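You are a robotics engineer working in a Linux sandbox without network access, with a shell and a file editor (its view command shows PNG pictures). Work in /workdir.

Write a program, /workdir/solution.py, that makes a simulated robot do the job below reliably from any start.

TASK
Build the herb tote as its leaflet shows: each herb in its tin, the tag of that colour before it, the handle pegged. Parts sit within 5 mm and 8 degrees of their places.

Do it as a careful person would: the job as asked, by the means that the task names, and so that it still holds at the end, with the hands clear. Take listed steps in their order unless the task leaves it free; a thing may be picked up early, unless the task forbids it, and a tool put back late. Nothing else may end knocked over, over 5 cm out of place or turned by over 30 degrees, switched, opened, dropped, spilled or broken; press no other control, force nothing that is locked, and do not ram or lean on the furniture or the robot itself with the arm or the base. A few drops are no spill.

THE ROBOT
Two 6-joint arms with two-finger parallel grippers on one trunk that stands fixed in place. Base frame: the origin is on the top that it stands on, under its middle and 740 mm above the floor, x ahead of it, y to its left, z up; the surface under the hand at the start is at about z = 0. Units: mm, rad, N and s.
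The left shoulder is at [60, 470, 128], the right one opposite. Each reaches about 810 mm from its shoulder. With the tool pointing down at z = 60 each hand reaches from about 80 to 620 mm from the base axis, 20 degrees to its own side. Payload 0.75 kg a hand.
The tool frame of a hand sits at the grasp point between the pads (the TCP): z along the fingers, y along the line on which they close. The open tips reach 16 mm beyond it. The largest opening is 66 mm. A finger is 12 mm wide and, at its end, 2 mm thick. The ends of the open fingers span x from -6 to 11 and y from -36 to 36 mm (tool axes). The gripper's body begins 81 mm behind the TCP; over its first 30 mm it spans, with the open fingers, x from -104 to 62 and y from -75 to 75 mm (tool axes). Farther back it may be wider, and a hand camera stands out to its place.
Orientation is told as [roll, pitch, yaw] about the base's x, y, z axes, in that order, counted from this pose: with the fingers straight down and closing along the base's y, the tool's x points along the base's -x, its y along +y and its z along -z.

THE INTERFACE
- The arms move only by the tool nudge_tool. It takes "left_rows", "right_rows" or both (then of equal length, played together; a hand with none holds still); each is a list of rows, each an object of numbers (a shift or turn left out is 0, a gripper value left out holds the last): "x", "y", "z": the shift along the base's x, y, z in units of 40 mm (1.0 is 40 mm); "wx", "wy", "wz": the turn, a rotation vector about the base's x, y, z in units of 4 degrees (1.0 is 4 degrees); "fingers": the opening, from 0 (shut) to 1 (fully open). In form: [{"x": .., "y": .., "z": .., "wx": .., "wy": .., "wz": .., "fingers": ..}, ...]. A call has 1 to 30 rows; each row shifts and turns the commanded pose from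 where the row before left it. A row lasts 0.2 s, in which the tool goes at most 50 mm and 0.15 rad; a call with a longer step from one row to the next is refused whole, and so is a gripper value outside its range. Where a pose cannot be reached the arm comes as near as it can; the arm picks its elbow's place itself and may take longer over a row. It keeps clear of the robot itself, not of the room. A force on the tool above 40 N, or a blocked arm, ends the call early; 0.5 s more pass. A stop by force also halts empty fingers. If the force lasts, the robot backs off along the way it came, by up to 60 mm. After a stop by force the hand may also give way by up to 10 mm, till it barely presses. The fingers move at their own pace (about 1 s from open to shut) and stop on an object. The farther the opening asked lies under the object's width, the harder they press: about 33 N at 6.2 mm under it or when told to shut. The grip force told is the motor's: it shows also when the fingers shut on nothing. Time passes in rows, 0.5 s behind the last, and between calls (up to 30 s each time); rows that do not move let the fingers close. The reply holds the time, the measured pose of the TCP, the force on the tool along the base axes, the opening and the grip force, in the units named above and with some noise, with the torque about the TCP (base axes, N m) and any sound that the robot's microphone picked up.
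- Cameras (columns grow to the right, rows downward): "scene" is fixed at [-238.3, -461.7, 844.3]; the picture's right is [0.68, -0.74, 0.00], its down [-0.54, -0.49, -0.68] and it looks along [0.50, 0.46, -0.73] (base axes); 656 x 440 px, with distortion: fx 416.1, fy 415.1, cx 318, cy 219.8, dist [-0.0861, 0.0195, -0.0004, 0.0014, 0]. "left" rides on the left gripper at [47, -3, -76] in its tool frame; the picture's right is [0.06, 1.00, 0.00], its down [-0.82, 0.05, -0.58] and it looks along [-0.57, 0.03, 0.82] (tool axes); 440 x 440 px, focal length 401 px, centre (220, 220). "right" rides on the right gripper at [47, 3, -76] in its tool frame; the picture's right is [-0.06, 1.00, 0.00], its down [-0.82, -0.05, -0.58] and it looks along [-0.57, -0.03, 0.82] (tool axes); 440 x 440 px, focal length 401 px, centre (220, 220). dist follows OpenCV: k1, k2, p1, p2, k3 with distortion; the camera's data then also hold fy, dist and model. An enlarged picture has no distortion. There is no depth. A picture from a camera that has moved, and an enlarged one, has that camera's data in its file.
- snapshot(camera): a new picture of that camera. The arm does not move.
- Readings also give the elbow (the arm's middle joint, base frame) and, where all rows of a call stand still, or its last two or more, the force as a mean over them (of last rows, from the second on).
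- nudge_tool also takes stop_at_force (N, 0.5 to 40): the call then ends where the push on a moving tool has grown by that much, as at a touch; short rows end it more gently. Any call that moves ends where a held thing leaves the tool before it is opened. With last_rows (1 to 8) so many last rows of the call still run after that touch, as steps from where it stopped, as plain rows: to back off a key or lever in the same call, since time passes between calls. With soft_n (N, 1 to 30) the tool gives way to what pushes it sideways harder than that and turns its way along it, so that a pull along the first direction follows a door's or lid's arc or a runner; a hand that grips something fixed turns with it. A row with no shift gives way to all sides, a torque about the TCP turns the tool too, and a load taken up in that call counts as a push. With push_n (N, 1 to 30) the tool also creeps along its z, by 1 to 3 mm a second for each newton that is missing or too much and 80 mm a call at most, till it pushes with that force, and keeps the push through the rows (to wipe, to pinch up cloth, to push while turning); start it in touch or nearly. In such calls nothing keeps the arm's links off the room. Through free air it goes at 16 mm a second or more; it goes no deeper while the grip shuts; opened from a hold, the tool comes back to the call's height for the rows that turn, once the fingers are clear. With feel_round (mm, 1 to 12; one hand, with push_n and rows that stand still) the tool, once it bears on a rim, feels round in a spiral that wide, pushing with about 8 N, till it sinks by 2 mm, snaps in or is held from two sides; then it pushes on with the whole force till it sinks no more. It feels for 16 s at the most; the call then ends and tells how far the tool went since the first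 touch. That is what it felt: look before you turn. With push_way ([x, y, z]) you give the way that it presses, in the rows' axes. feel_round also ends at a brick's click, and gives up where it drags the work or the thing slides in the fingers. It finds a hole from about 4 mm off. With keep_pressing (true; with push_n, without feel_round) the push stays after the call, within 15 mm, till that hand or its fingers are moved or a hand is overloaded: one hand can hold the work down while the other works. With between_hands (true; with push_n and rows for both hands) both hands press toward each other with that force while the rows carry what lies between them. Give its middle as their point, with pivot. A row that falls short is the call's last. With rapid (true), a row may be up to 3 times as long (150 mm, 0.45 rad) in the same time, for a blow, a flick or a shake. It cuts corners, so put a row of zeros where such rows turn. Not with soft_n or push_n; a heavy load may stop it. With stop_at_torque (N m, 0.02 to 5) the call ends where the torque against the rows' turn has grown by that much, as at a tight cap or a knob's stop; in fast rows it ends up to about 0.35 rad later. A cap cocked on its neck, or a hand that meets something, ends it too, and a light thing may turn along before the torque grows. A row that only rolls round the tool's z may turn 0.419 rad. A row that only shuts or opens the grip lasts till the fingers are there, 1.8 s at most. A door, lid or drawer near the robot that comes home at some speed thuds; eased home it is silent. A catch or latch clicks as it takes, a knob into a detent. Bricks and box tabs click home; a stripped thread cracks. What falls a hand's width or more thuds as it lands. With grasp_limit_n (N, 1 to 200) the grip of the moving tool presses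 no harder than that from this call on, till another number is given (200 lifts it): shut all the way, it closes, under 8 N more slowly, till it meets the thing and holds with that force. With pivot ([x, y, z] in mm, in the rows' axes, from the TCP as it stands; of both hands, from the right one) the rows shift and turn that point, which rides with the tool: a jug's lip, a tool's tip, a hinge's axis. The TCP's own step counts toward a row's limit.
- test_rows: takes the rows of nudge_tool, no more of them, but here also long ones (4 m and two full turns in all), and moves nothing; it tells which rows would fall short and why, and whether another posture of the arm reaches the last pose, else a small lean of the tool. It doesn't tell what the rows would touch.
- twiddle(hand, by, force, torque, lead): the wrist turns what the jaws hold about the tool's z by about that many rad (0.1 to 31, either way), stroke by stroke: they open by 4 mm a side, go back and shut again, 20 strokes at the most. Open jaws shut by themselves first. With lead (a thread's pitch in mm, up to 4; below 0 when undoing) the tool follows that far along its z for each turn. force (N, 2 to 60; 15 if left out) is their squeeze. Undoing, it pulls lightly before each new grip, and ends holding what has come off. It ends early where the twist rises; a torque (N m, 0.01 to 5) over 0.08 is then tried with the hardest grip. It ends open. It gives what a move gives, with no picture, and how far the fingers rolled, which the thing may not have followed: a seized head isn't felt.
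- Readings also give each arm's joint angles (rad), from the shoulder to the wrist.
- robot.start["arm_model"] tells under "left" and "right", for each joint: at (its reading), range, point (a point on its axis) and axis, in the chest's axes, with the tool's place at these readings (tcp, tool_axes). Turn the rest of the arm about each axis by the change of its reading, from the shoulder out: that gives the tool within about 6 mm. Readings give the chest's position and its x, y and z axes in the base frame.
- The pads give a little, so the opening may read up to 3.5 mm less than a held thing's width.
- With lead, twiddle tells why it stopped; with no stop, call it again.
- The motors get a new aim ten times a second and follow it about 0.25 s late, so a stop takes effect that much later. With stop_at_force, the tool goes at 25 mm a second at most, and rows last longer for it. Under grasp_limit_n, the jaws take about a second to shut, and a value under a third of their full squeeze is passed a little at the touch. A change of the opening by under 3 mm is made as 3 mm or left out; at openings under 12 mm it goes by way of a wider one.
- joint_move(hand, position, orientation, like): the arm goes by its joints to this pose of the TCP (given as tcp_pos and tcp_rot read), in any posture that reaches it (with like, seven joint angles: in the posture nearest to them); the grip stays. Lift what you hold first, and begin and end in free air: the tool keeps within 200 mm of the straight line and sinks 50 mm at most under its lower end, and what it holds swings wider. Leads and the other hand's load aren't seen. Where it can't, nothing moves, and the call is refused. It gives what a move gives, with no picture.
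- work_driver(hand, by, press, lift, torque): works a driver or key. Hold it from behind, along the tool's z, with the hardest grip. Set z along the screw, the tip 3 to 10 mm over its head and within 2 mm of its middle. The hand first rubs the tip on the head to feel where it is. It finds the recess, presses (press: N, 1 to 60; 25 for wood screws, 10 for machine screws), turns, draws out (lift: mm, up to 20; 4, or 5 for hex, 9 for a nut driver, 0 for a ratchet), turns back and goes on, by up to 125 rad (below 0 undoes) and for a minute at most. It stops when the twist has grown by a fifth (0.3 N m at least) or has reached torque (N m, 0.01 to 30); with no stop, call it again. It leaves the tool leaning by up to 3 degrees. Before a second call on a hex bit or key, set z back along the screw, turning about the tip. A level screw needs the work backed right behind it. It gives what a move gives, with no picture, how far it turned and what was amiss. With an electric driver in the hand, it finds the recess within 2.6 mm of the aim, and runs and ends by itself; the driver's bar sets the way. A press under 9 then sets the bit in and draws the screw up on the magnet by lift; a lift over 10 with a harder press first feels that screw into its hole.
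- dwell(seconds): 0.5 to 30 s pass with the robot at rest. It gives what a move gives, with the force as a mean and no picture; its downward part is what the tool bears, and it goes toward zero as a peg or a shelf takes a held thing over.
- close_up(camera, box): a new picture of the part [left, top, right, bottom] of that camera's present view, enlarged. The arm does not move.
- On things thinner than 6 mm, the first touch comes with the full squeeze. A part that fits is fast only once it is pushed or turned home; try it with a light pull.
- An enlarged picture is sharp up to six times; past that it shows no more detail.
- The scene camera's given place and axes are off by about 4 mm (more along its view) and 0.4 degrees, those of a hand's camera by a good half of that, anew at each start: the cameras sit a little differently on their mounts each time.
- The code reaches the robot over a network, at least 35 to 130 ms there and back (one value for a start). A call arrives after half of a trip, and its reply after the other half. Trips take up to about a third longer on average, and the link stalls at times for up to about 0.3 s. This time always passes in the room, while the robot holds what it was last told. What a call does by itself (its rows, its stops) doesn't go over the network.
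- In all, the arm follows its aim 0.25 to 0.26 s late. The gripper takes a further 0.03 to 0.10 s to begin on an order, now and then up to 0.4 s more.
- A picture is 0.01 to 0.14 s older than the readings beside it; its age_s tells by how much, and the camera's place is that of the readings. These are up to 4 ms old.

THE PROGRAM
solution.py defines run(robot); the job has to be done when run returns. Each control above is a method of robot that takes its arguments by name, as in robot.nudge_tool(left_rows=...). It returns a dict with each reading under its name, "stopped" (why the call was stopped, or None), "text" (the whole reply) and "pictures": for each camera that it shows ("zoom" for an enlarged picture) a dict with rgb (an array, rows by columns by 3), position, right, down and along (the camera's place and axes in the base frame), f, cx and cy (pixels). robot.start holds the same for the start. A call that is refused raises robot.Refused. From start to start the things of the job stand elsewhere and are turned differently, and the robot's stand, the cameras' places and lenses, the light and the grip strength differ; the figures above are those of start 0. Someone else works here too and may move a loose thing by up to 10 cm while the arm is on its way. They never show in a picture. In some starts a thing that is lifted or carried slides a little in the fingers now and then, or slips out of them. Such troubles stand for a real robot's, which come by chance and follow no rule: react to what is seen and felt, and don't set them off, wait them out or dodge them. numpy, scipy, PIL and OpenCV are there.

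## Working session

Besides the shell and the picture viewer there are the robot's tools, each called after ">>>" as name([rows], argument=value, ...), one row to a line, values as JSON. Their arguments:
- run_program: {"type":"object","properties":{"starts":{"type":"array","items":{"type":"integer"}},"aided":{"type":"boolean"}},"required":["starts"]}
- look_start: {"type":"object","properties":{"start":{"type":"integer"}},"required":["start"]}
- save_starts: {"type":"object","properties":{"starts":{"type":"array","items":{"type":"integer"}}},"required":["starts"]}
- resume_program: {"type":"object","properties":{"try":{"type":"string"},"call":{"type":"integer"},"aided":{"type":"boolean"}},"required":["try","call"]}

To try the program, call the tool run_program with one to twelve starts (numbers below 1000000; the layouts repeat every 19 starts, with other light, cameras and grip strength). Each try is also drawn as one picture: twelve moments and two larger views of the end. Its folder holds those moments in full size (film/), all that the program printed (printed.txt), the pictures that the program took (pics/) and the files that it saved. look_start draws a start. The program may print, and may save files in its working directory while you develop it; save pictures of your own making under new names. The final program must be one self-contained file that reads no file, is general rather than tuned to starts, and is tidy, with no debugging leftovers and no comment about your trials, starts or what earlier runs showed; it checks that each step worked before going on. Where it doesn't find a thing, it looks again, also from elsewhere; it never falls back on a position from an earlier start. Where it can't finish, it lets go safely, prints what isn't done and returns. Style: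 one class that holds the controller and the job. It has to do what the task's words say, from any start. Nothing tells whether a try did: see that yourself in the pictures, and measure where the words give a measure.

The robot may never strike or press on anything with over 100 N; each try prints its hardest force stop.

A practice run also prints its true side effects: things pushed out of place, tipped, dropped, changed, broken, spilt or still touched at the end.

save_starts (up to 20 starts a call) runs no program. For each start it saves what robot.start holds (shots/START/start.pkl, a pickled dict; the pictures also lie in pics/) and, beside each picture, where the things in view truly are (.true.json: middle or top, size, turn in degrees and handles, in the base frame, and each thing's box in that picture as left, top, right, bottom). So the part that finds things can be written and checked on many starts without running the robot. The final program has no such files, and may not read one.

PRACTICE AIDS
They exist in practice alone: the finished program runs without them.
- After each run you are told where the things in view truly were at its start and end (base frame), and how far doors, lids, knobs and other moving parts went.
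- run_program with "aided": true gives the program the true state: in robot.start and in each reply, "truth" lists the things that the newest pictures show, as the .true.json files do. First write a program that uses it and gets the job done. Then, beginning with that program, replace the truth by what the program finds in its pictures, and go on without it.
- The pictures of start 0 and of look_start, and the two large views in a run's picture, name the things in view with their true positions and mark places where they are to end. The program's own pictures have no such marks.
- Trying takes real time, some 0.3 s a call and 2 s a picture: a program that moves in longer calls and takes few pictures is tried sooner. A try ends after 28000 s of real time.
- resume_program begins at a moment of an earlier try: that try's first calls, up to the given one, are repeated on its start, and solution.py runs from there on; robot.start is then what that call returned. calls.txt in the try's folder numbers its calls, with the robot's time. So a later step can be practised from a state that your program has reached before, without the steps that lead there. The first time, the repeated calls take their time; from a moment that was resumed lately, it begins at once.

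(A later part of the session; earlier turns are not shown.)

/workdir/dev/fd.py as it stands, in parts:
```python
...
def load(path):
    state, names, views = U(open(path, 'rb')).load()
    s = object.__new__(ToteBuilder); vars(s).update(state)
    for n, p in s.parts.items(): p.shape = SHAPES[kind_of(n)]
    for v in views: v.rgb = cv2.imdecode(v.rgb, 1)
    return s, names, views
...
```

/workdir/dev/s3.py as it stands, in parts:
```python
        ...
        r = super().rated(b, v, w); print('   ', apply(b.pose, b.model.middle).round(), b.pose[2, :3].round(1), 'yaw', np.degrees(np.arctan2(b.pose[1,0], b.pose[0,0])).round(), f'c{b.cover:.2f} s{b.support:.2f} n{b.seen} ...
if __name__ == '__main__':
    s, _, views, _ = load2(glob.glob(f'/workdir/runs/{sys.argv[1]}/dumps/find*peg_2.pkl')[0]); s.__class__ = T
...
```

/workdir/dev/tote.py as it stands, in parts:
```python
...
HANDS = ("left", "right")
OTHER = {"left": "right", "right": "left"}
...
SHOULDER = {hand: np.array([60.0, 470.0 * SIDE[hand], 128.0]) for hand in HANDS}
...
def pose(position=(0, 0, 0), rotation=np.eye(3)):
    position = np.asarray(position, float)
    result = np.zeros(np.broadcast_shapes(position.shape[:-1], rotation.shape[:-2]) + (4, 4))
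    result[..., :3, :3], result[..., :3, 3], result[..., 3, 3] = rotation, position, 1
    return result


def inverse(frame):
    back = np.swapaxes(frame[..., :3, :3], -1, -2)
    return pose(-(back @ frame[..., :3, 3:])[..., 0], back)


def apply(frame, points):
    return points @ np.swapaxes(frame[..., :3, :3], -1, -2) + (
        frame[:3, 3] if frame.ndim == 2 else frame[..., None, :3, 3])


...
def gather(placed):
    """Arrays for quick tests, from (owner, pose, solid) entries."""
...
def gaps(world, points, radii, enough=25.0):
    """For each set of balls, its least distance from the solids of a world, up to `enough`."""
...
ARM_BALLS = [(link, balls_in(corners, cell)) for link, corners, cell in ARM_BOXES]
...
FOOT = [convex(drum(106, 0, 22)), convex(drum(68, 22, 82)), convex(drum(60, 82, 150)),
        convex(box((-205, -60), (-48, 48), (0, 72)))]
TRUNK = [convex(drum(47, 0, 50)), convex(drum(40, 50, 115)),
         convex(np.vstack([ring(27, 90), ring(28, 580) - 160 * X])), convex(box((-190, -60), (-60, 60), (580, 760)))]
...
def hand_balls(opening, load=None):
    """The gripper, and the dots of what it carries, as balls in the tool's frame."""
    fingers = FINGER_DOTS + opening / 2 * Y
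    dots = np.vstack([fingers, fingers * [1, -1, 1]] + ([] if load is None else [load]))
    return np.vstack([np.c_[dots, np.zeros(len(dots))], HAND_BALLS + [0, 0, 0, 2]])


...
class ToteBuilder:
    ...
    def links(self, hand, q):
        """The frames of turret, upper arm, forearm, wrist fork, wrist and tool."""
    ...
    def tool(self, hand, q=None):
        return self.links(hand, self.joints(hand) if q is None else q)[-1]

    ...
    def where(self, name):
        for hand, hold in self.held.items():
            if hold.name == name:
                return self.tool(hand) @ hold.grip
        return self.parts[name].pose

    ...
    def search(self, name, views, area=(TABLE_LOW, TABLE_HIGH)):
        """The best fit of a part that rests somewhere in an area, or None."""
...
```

```bash
cd /workdir/dev; cat > t1.py <<'E'
from fd import *
import re, collections
np.set_printoptions(precision=2)
rows = sum((pickle.load(open(f'/workdir/runs/031_start{n}/self.pkl', 'rb')) for n in (20, 21)), [])
s = object.__new__(ToteBuilder); s.shoulder = dict(SHOULDER); s.offset = {h: np.zeros(6) for h in HANDS}
if __name__ == '__main__':
    c = collections.Counter(re.sub(r'[-\d.]+', '#', t.replace('right', 'left'))[:150] for _, _, t in rows)
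    for k, v in c.most_common(8): print(v, k)
def feats(hand, q):
    fr = s.links(hand, q[None]); B = hand_balls(66); near = apply(fr[5], B[:, :3]); out = []
    arm = [(apply(fr[l], p[:, :3]), p[:, 3] + 4) for l, p in ARM_BALLS[2:] if l < 5]
    for solids in ([('f', pose(SHOULDER[hand] * [1, 1, 0]), x) for x in FOOT], [('t', np.eye(4), x) for x in TRUNK] + [('f', pose(SHOULDER[OTHER[hand]] * [1, 1, 0]), x) for x in FOOT]):
        w = gather(solids); out += [gaps(w, near, B[:, 3], 99)[0], gaps(w, np.concatenate([a for a, _ in arm], 1), np.concatenate([r for _, r in arm]), 99)[0]]
    for link, length, radius in ((1, 300, 42), (2, 235, 30)):
        local = apply(inverse(fr[link]), near); local[..., 2] -= np.clip(local[..., 2], 0, length)
        out.append(((np.linalg.norm(local, axis=-1) - B[:, 3]).min(1) - radius + 4)[0])
    return out
F = np.array([feats(h, q) for h, q, _ in rows]); bad = np.array(['body' in t or 'itself' in t for _, _, t in rows]); Q = np.array([q for _, q, _ in rows])
if __name__ == '__main__':
    names = 'hand-foot arm-foot hand-trunk arm-trunk link1 link2'.split()
    for k, n in enumerate(names):
        own = (np.delete(F, k, 1) > np.delete([45, 45, 45, 45, 30, 10], k)).all(1)
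        print(n, ' '.join(f'{a}:{(bad & own & (F[:, k] >= a) & (F[:, k] < a + 5)).sum()}/{(own & (F[:, k] >= a) & (F[:, k] < a + 5)).sum()}' for a in range(-5, 60, 5)))
E
python3 t1.py
```

```text
798 every row is in reach
384 left hand would fall short: row # (row #: joint # at its end (# is at the shoulder); short by # mm and # rad; another posture of the arm reaches the l
60 left hand would fall short: row # (row #: the arm would meet the robot's body; short by # mm and # rad; no clear posture reaches the last pose from he
38 left hand would fall short: row # (row #: the arm can't take that pose from this posture; short by # mm and # rad; another posture of the arm reaches 
22 left hand would fall short: row # (row #: joint # at its end (# is at the shoulder); short by # mm and # rad; no clear posture reaches the last pose f
15 left hand would fall short: row # (row #: the arm would meet the robot's body; short by # mm and # rad; another posture of the arm reaches the last po
2 left hand would fall short: row # (row #: joint #, # at its end (# is at the shoulder); short by # mm and # rad; another posture of the arm reaches th
1 left hand would fall short: row # (row #: the arm can't take that pose from this posture; short by # mm and # rad; no clear posture reaches the last p
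hand-foot -5:2/2 0:3/3 5:6/16 10:2/12 15:1/13 20:4/18 25:6/28 30:3/33 35:1/26 40:1/31 45:0/40 50:0/41 55:0/48
arm-foot -5:0/0 0:0/0 5:0/0 10:0/2 15:0/1 20:0/2 25:0/3 30:0/1 35:0/11 40:0/23 45:0/39 50:0/39 55:0/46
hand-trunk -5:1/5 0:2/10 5:0/11 10:0/11 15:0/12 20:0/16 25:0/14 30:0/17 35:0/14 40:0/14 45:0/17 50:0/21 55:0/15
arm-trunk -5:0/0 0:0/2 5:0/3 10:0/3 15:0/6 20:0/7 25:0/7 30:0/3 35:0/6 40:0/3 45:0/5 50:0/6 55:0/9
link1 -5:0/0 0:0/0 5:0/0 10:0/0 15:0/0 20:0/0 25:0/0 30:0/0 35:0/0 40:0/2 45:0/0 50:0/7 55:0/4
link2 -5:0/15 0:0/28 5:0/48 10:0/75 15:0/131 20:1/100 25:0/19 30:0/34 35:0/25 40:0/27 45:0/20 50:0/24 55:0/25
```

```bash
cd /workdir/dev; cat > t2.py <<'E'
from t1 import *
B = hand_balls(66); ok = np.array(['every row' in t for _, _, t in rows])
for i in np.flatnonzero(bad & (F[:, 0] > 9) & (F[:, 2] > 9)):
    h, q, t = rows[i]; T = s.tool(h, q); w = gather([('f', pose(SHOULDER[h] * [1, 1, 0]), x) for x in FOOT])
    P = apply(T, B[:, :3]); g = gaps(w, P[:, None], 0, 199) - B[:, 3]; k = g.argmin(); p = P[k] - SHOULDER[h] * [1, 1, 0]
    print(F[i].round(), 'ball', B[k].round(), f'at r{np.hypot(*p[:2]):.0f} z{p[2]:.0f}', re.search(r'short by (\S+)', t).group(1), q[1:3])
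E
python3 t2.py | cut -c1-150 | sed 's/\. / /g; s/  */ /g'
```

```text
[12 41 99 99 18 38.] ball [ 26 -61 -51 0.] at r71 z157 32.0 [-0.67 2.76]
[23 76 99 99 65 82.] ball [ 17 -52 -18 0.] at r127 z41 28.0 [-0.29 2.64]
[ 9 99 99 99 68 39.] ball [ 8 33 17 0.] at r112 z15 12.0 [0.44 2.28]
[20 17 99 99 57 44.] ball [ 53 -6 -92 14.] at r113 z56 21.0 [0.4 2.79]
[17 44 99 99 56 62.] ball [-100 11 -101 19.] at r104 z61 22.0 [-0.21 2.77]
[28 68 99 99 55 67.] ball [ 11 64 -75 17.] at r108 z105 8.0 [-0.14 2.64]
[33 92 99 99 78 13.] ball [ 28 38 -45 0.] at r133 z54 191.0 [0.59 2.31]
[30 26 99 99 69 34.] ball [ 53 6 -92 14.] at r147 z21 12.0 [0.49 2.67]
[20 99 99 99 22 23.] ball [ 11 -34 6 0.] at r79 z156 28.0 [-0.82 2.53]
[ 99 99 44 7 325 84.] ball [ -51 0 -122 21.] at r554 z267 174.0 [0.6 1.42]
[26 84 99 99 58 67.] ball [ -1 -33 17 0.] at r119 z48 20.0 [-0.3 2.53]
[15 56 99 99 45 72.] ball [13 42 0 0.] at r118 z37 198.0 [-0.1 2.7]
[25 99 99 99 95 42.] ball [ 8 -33 17 0.] at r109 z47 42.0 [0.38 2.29]
[17 48 99 99 98 79.] ball [ 11 64 -75 17.] at r135 z40 79.0 [-0.04 2.77]
[27 57 99 99 86 64.] ball [ 11 64 -75 17.] at r139 z60 48.0 [-0 2.68]
[29 76 99 99 62 39.] ball [-100 -11 -101 19.] at r138 z66 4.0 [0.02 2.59]
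[30 53 99 99 41 20.] ball [ 53 -6 -78 14.] at r112 z95 9.0 [0.43 2.61]
[17 13 99 99 60 47.] ball [-11 64 -89 17.] at r138 z32 227.0 [0.47 2.76]
[31 96 99 99 63 68.] ball [ -1 -35 17 0.] at r124 z48 66.0 [-0.26 2.51]
[ 24 44 99 99 114 93.] ball [-100 11 -124 19.] at r150 z45 71.0 [-0.1 2.78]
[ 99 99 99 99 151 21.] ball [-100 -11 -124 19.] at r183 z311 149.0 [-0.21 2.43]
[10 93 99 99 59 26.] ball [ -1 -33 17 0.] at r78 z71 64.0 [0.25 2.4 ]
[22 76 99 99 47 68.] ball [ 53 6 -78 14.] at r95 z156 4.0 [-0.43 2.59]
[37 99 99 99 74 52.] ball [ 8 -33 17 0.] at r138 z43 19.0 [-0.05 2.38]
[26 99 99 99 58 39.] ball [14 46 -6 0.] at r94 z97 5.0 [-0.02 2.45]
[ 99 99 18 68 166 -0.] ball [ -51 0 -122 21.] at r513 z247 139.0 [0.97 0.61]
[20 36 99 99 65 39.] ball [ 53 6 -78 14.] at r139 z24 12.0 [0.47 2.6 ]
[23 98 99 99 50 56.] ball [11 40 6 0.] at r90 z99 6.0 [-0.32 2.5 ]
[31 99 99 99 82 5.] ball [ 8 -33 17 0.] at r135 z45 15.0 [0.61 2.14]
[33 70 99 99 60 63.] ball [-22 -58 -30 0.] at r101 z109 38.0 [-0.41 2.56]
[31 32 99 99 65 87.] ball [-11 64 -89 17.] at r117 z104 4.0 [-0.48 2.8 ]
[16 86 99 99 -1 24.] ball [-24 -38 -35 0.] at r61 z166 36.0 [-0 2.54]
[16 68 99 99 28 52.] ball [ -74 -11 -101 19.] at r83 z184 64.0 [-0.41 2.61]
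[ 41 99 99 99 102 68.] ball [ 16 -48 -12 0.] at r144 z57 102.0 [0.02 2.42]
```

```bash
cd /workdir/dev; cat > t3.py <<'E'
from t1 import *
from scipy.optimize import differential_evolution as de
ok = np.array(['every row' in t for _, _, t in rows]); short = np.array([float((re.search(r'short by (\S+)', t) or [0, 0])[1]) for _, _, t in rows])
use = (ok | bad & (short < 110)) & (F[:, 2] > 15) & (F[:, 3] > 10)
T = np.array([pose(-SHOULDER[h] * [1, 1, 0]) @ s.tool(h, q) for h, q, _ in rows])[use]; y = bad[use]; print(use.sum(), y.sum())
def gap(p, T):
    z0, z1, r, b0, b1 = p
    P = apply(T, np.outer(np.linspace(b0, b1, 12), Z)); P[..., 2] -= np.clip(P[..., 2], z0, z1)
    return np.linalg.norm(P, axis=-1).min(1) - r
def loss(p): g = gap(p, T); return np.where(y, 2 * np.log1p(np.exp(g / 3)), np.log1p(np.exp(-g / 3))).sum()
r = de(loss, [(-50, 100), (0, 220), (80, 220), (-200, -20), (-60, 30)], seed=1); print(r.x, r.fun); g = gap(r.x, T)
print('bad', np.sort(g[y]).round()); print('ok', np.sort(g[~y])[:30].round())
for pos, rot in (([141.9, 344.0, 41.8], [-0.04, -0.543, 3.053]),):
    t = pose(np.array(pos) - [60, 470, 0], Rotation.from_euler('xyz', rot).as_matrix() @ np.diag([-1, 1, -1])); print(gap(r.x, t[None]))
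E
python3 t3.py | sed 's/\. / /g; s/  */ /g'
```

```text
809 59
[ 3.24 45.03 185.12 -154.24 -57.19] 216.48259588364084
bad [-52 -52 -49 -45 -44 -44 -43 -38 -38 -38 -38 -37 -36 -35 -35 -35 -33 -33 -31 -30 -30 -29 -27 -27 -25 -24 -22 -19 -18 -16 -14 -14 -14 -12 -11 -11 -9 -9 -8.
 -6 -4 -4 -1 -1 -0 1 1 2 2 5 5 7 8 10 11 17 18 21 29.]
ok [-30 -27 -25 -25 -25 -24 -24 -21 -17 -13 -11 -9 -9 -9 -9 -6 -6 -6 -6 -6 -2 -2 -1 0 0 1 1 1 1 2.]
[-7.46]
```

```bash
cd /workdir/dev; cat > t4.py <<'E'
from t1 import *
from scipy.optimize import differential_evolution as de
ok = np.array(['every row' in t for _, _, t in rows]); short = np.array([float((re.search(r'short by (\S+)', t) or [0, 0])[1]) for _, _, t in rows])
use = (ok | bad & (short < 110)) & (F[:, 2] > 15) & (F[:, 3] > 10) & (F[:, 0] < 80)
T = np.array([pose(-SHOULDER[h] * [1, 1, 0]) @ s.tool(h, q) for h, q, _ in rows])[use]; y = bad[use]; print(use.sum(), y.sum())
B = hand_balls(66); B = np.vstack([B[B[:, 3] == 0][::6], B[B[:, 3] > 0]]); P = apply(T, B[:, :3]); R = np.hypot(P[..., 0], P[..., 1])
def sd(d): return np.linalg.norm(np.maximum(d, 0), axis=-1) + np.minimum(d.max(-1), 0)
def gap(p, kind):
    a, h, r2, h2, m = p
    low = sd(np.stack([np.abs(P[..., 0]) - a, np.abs(P[..., 1]) - a, P[..., 2] - h], -1)) if kind else sd(np.stack([R - a, P[..., 2] - h], -1))
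    return (np.minimum(low, sd(np.stack([R - r2, P[..., 2] - h2], -1))) - B[:, 3]).min(1) - m
for kind in (0, 1):
    def loss(p): g = gap(p, kind); return np.where(y, np.log1p(np.exp(g / 2)), np.log1p(np.exp(-g / 2))).sum()
    r = de(loss, [(60, 140), (0, 120), (30, 110), (80, 200), (0, 30)], seed=1, maxiter=25, popsize=8); print(r.x, r.fun); g = gap(r.x, kind)
    print('bad', np.sort(g[y])[-14:].round(), 'ok', np.sort(g[~y])[:14].round())
E
python3 t4.py | sed 's/\. / /g; s/  */ /g'
```

```text
366 59
[110 80.8 32.97 186.84 4.97] 83.88044734382541
bad [-1 1 1 1 1 2 2 2 3 3 5 13 15 24.] ok [-13 -9 -8 -7 -6 -5 -5 -4 -4 -3 -1 -1 -0 1.]
[ 71.81 61.98 31.77 141.99 30 ] 103.0273430279693
bad [ 1 1 1 2 3 4 5 6 6 11 11 12 16 19.] ok [-17 -16 -10 -9 -8 -7 -6 -2 -2 -1 -1 -1 -0 0.]
```

```bash
cd /workdir; grep -E "plan basil" runs/028_start28/log.txt | cut -c1-260; grep -h -E "plan (basil|sage|chives|parsley)" runs/028_*/log.txt | sed -E 's/ +/ /g' | grep -E "', '" | cut -c1-200 | head -30
```

```text
 560   66  plan basil give 0 (7.9, ['right w44 k0.0 at[ 0. -0. 66.] z[ 0.1 -0.2 -1. ]', 'left w43 k0 at[ 1.  1. 58.] z[0.3 0.4 0.9]'])
 601   68  plan basil give 0 (11.9, ['left w43 k0 at[ 1.  2. 58.] z[0.2 0.4 0.9]', 'right w44 k0 at[ 1. -0. 67.] z[ 0.8 -0.5 -0.3]'])
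 633   72  plan basil give 0 (1.1, ['right w44 k0 at[ 2.  2. 66.] z[ 0.8 -0.5 -0.3]'])
 863   84  plan basil give 0 (2.1, ['left w44 k0.0 at[ 0.  0. 66.] z[ 0.5  0.1 -0.9]'])
 560 66 plan basil give 0 (7.9, ['right w44 k0.0 at[ 0. -0. 66.] z[ 0.1 -0.2 -1. ]', 'left w43 k0 at[ 1. 1. 58.] z[0.3 0.4 0.9]'])
 601 68 plan basil give 0 (11.9, ['left w43 k0 at[ 1. 2. 58.] z[0.2 0.4 0.9]', 'right w44 k0 at[ 1. -0. 67.] z[ 0.8 -0.5 -0.3]'])
```

```bash
cd /workdir; wc -l src/*; cat src/50_plan.py
```

```text
   107 src/00_head.py
   124 src/10_solids.py
   111 src/15_parts.py
    20 src/17_colours.py
    79 src/18_grasps.py
    64 src/19_places.py
   191 src/20_arm.py
   114 src/25_world.py
    69 src/30_camera.py
   139 src/35_survey.py
   143 src/40_fit.py
   239 src/45_find.py
    97 src/47_fallen.py
   220 src/50_plan.py
   231 src/55_track.py
   311 src/60_handle.py
   131 src/70_job.py
  2390 total

    # ---------------------------------------------------------------- planning

    def seat(self, name):
        """The pose in which a part belongs, as its base stands now."""
        place = PLACES[name]
        frames = [self.where(base) @ pose(place.feature) for base in place.base]
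        if len(frames) == 2:
            along, middle = unit(frames[1][:3, 3] - frames[0][:3, 3]), (frames[0][:3, 3] + frames[1][:3, 3]) / 2
            across, foot = unit(np.cross(Z, along)), np.mean([self.where(base)[:3, 3] for base in place.base], 0)
            upright = middle - np.cross(across, Z) * (np.cross(across, Z) @ (middle - foot))
            frames = [pose(upright, np.c_[along, across, np.cross(along, across)])]
        return frames[0] @ pose(place.at)

    def goal(self, name):
        """The poses in which a part may end, and the ways there as moves of those poses."""
        place, seat = PLACES[name], self.seat(name)
        ways = [Record(moves=seat @ way.moves @ inverse(seat), cost=way.cost) for way in place.ways]
        return Record(seats=seat @ place.turns, costs=np.zeros(len(place.turns)), ways=ways)

    def parking(self, name, near, count=14):
        """A goal on free patches of the table, where a part lies as it does now or else as it is apt to."""
        model, world = self.parts[name].shape, self.obstacles("left", [name], other_arm=False)
        rests = [spin(turn) for turn, lift, _ in model.rests[:1 if name in TINS + HERBS else None] if not lift]
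        turns = [self.where(name)[:3, :3]] * (not self.holder_of(name) and name not in BOARDS) + rests
        turns = np.resize(turns if self.bold else turns[0], (2500, 3, 3))
        frames = pose(np.c_[self.random.uniform(*PARKING, (2500, 2)), np.zeros(2500)], about(Z, np.arange(2500)) @ turns)
        frames = frames @ pose(-model.middle)
        frames[:, 2, 3] -= apply(frames, model.corners)[..., 2].min(1)
        dots, world.planes[world.high[:, 2] <= 0, :, 3] = apply(frames, model.dots[::len(model.dots) // 60 + 1]), 1e6
        room = gaps(world, dots, 0, 60.0) - 999 * ((dots[..., :2] < PARKING[0]) | (dots[..., :2] > PARKING[1])).any((1, 2))
        best = np.argsort(0.04 * np.linalg.norm(dots.mean(1) - near, axis=1) - room)[:count * (1 + self.bold)]
        best = best[room[best] > 6]
        require(len(best), "there is no room to set it down")
        return Record(seats=frames[best], costs=np.zeros(len(best)),
                      ways=[Record(moves=pose(np.outer((50, 20, drop), Z)), cost=2 * drop) for drop in (0, 4)])

    def stopover(self, name):
        """A goal on the table, each seat at the cost for one hand alone to take a part from there to its place."""
        goal, grasps, costs = self.parking(name, self.seat(name)[:3, 3], 200), grasps_of(kind_of(name)), []
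        seats = self.random.permutation(goal.seats)[:40]
        for hand in HANDS:
            ends = self.placings(hand, name, grasps, self.goal(name))[0] - grasps.cost
            rows = np.argsort(ends + 2 * self.random.random(len(ends)))[:100]
            costs.append([min(self.pickings(hand, name, chosen_rows(grasps, rows), seat)[0] + ends[rows]) for seat in seats])
        best = np.argsort(np.min(costs, 0))[:16]
        return Record(seats=seats[best], costs=STOPOVER + np.min(costs, 0)[best], ways=goal.ways)

    def strain(self, hand, q):
        """How awkward postures are: stretched, folded, straight at the wrist or near a limit."""
        leeway = self.leeway(hand, q)
        excess = np.stack([1.0 - q[..., 2], q[..., 2] - 2.3, 0.7 - q[..., 4], 0.6 - 2 * leeway]) / 0.3
        return np.where(leeway > 0.07, (np.maximum(excess, 0) ** 2).sum(0), np.inf)

    def effort(self, hand, world, stops, widths):
        """What it costs to pass through stops, each given as tool poses and the fingers' play about the part.

        It costs more where the hand has failed before at a pose like the first stop.
        """
        postures = [self.solve(hand, tools) for tools, _ in stops]
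        cost, least = np.max([self.strain(hand, q) for q in postures], 0), np.full(len(widths), 14.0)
        for setback in self.setbacks[hand]:
            cost += SETBACK * np.exp(-(((stops[0][0] - setback) / (0.7, 0.7, 0.7, 30)) ** 2).sum((1, 2)))
        for q, (_, play) in zip(postures, stops):
            for width in np.unique(widths):
                rows = np.flatnonzero(np.isfinite(cost) & (widths == width) & (least > 1))
                if len(rows):
                    balls = hand_balls(min(width + play, FULL_OPENING))
                    least[rows] = np.minimum(least[rows], self.clearance(hand, q[rows], world, balls, 14))
        return np.where(least > 1, cost + 32 / np.maximum(least, 1) ** 2, np.inf)

    def workspace(self, hand, name):
        """What a hand has to keep clear of at close quarters with a part. A bold one may graze all but the robot."""
        world = self.obstacles(hand, [name], other_arm=False)
        world.planes[np.isin(world.owners, [herb for herb in HERBS if herb in self.built]), :, 3] += LEAVES_GIVE
        world.planes[~np.isin(world.owners, ("trunk", "foot")), :, 3] += GRAZE * self.bold
        return world

    def pickings(self, hand, name, grasps, frame):
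        """For each grasp: the cost of picking the part up that way from a pose, the fingers' play and their skew."""
        world, costs = self.workspace(hand, name), []
        sunk = np.clip(-apply(frame, self.parts[name].shape.corners)[:, 2].min(), 0, 4)
        world.planes[world.high[:, 2] <= 0, :, 3] += sunk
        manners = [(play, 0) for play in PLAYS] + [(PLAYS[1], skew) for skew in (-SKEW, SKEW) if name == "handle"]
        for play, skew in manners:
            tools = skewed(frame, skew) @ grasps.tool
            stops = [(tools @ pose(-back * Z), play) for back in (0, 18, STANDOFF + grasps.depth[0])]
            stops.append((pose(LIFT * Z) @ tools, 0))
            costs.append(self.effort(hand, world, stops, grasps.span) + 128 / play ** 2 + 30 * abs(skew))
        return np.min(costs, 0) + grasps.cost, *np.array(manners)[np.argmin(costs, 0)].T

    def placings(self, hand, name, grasps, goal):
        """For each grasp: the cost of setting the part in its place, with the numbers of the best way and seat."""
        world, count = self.workspace(hand, name), len(grasps.tool)
        tools, widths = (goal.seats[:, None] @ grasps.tool).reshape(-1, 4, 4), np.tile(grasps.span, len(goal.seats))
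        keys = (tools.reshape(-1, 16) @ np.cos(np.arange(16)) + widths).round(4)
        _, first, back = np.unique(keys, return_index=True, return_inverse=True)
        costs = []
        for way in goal.ways:
            stops = [(way.moves[-1] @ tools[first] @ pose(-away * Z), RELEASE)
                     for away in (0, 18, RETREAT + grasps.depth[0])]
            stops += [(move @ tools[first], 0) for move in way.moves[:-1]]
            costs.append(self.effort(hand, world, stops, widths[first])[back] + way.cost + np.repeat(goal.costs, count))
        costs = np.reshape(costs, (-1, count))
        extra = grasps.cost + LONG_LEVER * (np.abs(grasps.tool[:, 0, 3]) > 95)
        return costs.min(0) + extra, np.divmod(costs.argmin(0), len(goal.seats))

    def crowding(self, grasp, others):
        """What it costs a second hand to take each of some grasps while the first holds, and then leaves, the part."""
        poses = [(grasp.tool @ pose(-back * Z), grasp.span + RELEASE) for back in (0, 20, RETREAT)] + [(grasp.tool, grasp.width)]
        world, least = gather([entry for each in poses for entry in hand_solids(*each)]), np.full(len(others.tool), 14.0)
        dots = np.vstack([apply(tool, hand_balls(opening)[:2 * len(FINGER_DOTS), :3]) for tool, opening in poses])
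        wide = others.span + PLAYS[0]
        for back, openings in [(0, others.width)] + [(back, wide) for back in (0, 12, 30, STANDOFF)]:
            tools, rows = others.tool @ pose(-back * Z), np.flatnonzero(least > 2.5)
            least[rows] = np.minimum(least[rows], hand_gaps(world, tools[rows], openings[rows], 14))
            for opening in np.unique(openings[least > 2.5]) if back == 0 else ():
                rows = np.flatnonzero((least > 2.5) & (openings == opening))
                fingers = gather(hand_solids(np.eye(4), opening)[-2 * len(FINGER):])
                least[rows] = np.minimum(least[rows], gaps(fingers, apply(inverse(tools[rows]), dots), 0, 14))
        return np.where(least > 2.5, 70 / np.maximum(least, 1) ** 2, np.inf)

    def meeting(self, name, giver, given, taken):
        """The cost and the part's pose of the best handover between two grasps, high over the table."""
        taker, count, model = OTHER[giver], 1500, self.parts[name].shape
        turns = Rotation.random(count, random_state=2).as_matrix()
        if len(model.outline) and model.size[0] > 30:
            turns = spin(self.random.normal(size=(count, 3)) * (0.25, 0.25, 0)) @ about(Z, np.arange(count))
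        middle = (given.tool[:3, 3] + taken.tool[:3, 3]) / 2
        frames = pose(self.random.uniform((200, -110, 270), (420, 110, 430), (count, 3)), turns) @ pose(-middle)
        stops = [(hand, frames @ grasp.tool @ pose(-back * Z)) for hand, grasp in ((giver, given), (taker, taken))
                 for back in (0, STANDOFF)]
        postures = [self.solve(hand, tools) for hand, tools in stops]
        cost = sum(self.strain(hand, q) for (hand, _), q in zip(stops, postures)) / 2
        cost += 6 * np.linalg.norm(((model.middle - middle) @ turns.transpose(0, 2, 1))[:, :2], axis=1) / 100
        world = self.obstacles(giver, [name], other_arm=False)
        for k in np.argsort(cost)[:25]:
            if not np.isfinite(cost[k]):
                break
            load = apply(inverse(given.tool), model.dots)
            links = gather(self.arm_solids(giver, postures[0][k])[:7] + self.arm_solids(giver, postures[1][k])[:7])
            taking = np.array([postures[2][k], postures[3][k]])
            if min(self.clearance(giver, postures[0][k], world, hand_balls(given.width, load)).min(),
                   self.clearance(taker, taking, world, hand_balls(FULL_OPENING)).min(),
                   self.clearance(taker, taking, links, hand_balls(FULL_OPENING)).min()) > 20:
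                return cost[k], frames[k]
        return np.inf, None

    def best_few(self, costs, count):
        """The cheapest rows, with chance deciding between much alike ones."""
        rows = np.argsort(costs + 0.7 * self.random.random(len(costs)))[:count]
        return rows[np.isfinite(costs[rows])]

    def plan(self, name, goal):
        """The cheapest chain of (hand, grasp) that takes a part from where it is to its goal, or one of infinite cost."""
        grasps, holder = grasps_of(kind_of(name)), self.holder_of(name)
        ends = {hand: self.placings(hand, name, grasps, goal)[0] for hand in HANDS}
        chains = []
        for hand in [holder] if holder else HANDS:
            if holder:
                firsts, costs = self.present_grasp(hand), np.zeros(1)
                last = self.placings(hand, name, firsts, goal)[0]
            else:
                firsts, last = Record(**vars(grasps)), ends[hand] - grasps.cost
                costs, firsts.play, firsts.skew = self.pickings(hand, name, grasps, self.where(name))
            k = np.argmin(costs + last)
            chains.append(Record(cost=costs[k] + last[k], steps=[(hand, chosen_rows(firsts, k))], done=True))
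            chains += [Record(cost=costs[k], steps=[(hand, chosen_rows(firsts, k))], done=False)
                       for k in self.best_few(costs, 8)]
        best = min((chain for chain in chains if chain.done), key=lambda chain: chain.cost)
        chains = [chain for chain in chains if not chain.done]
        for _ in range(2):
            finished, onward = [], []
            for chain in sorted(chains, key=lambda chain: chain.cost)[:24]:
                taker = OTHER[chain.steps[-1][0]]
                if chain.cost + HANDOVER + min(ends[hand].min() for hand in HANDS) >= best.cost:
                    break
                rows = np.r_[self.best_few(ends[taker], 90), self.best_few(0.15 * grasps.cost, 70)]
                crowding = chain.cost + HANDOVER + self.crowding(chain.steps[-1][1], chosen_rows(grasps, rows))
                for group, costs in ((finished, crowding + ends[taker][rows]), (onward, crowding + grasps.cost[rows])):
                    group += [Record(cost=costs[k], steps=chain.steps + [(taker, chosen_rows(grasps, rows[k]))])
                              for k in self.best_few(costs, 4)]
            for chain in sorted(finished, key=lambda chain: chain.cost)[:20]:
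                chain.meetings = []
                for (giver, given), (_, taken) in zip(chain.steps, chain.steps[1:]):
                    cost, frame = self.meeting(name, giver, given, taken) if chain.cost < best.cost else (0, None)
                    chain.cost, chain.meetings = chain.cost + cost, chain.meetings + [frame]
                best = chain if chain.cost < best.cost else best
            chains = onward
        best.goal = goal
        return best

    def next_leg(self, name):
        """The best chain toward a part's place: all the way, or to a stopover on the table."""
        for self.bold in (False, True):
            chain = self.plan(name, self.goal(name))
            chain.final = True
            if not self.holder_of(name) and chain.cost > STOPOVER + 6:
                detour = self.plan(name, self.stopover(name))
                chain, detour.final = min(chain, detour, key=lambda each: each.cost), False
            if chain.cost < 30:
                break
        return chain

    def pair_up(self, names):
        """Lets two like parts trade their places in the tote if that makes them easier to put in."""
        costs = []
        for _ in range(2):
            costs.append(sum(min(self.plan(name, self.goal(name)).cost, 30) for name in names))
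            self.parts.update(zip(names, [self.parts[name] for name in names[::-1]]))
        if costs[1] < costs[0]:
            self.parts.update(zip(names, [self.parts[name] for name in names[::-1]]))

    def holder_of(self, name):
        return next((hand for hand, hold in self.held.items() if hold.name == name), None)

    def present_grasp(self, hand):
        hold = self.held[hand]
        return Record(tool=inverse(hold.grip)[None], cost=np.zeros(1),
                      **{key: np.array([getattr(hold.grasp, key)]) for key in ("width", "span", "depth")})
```

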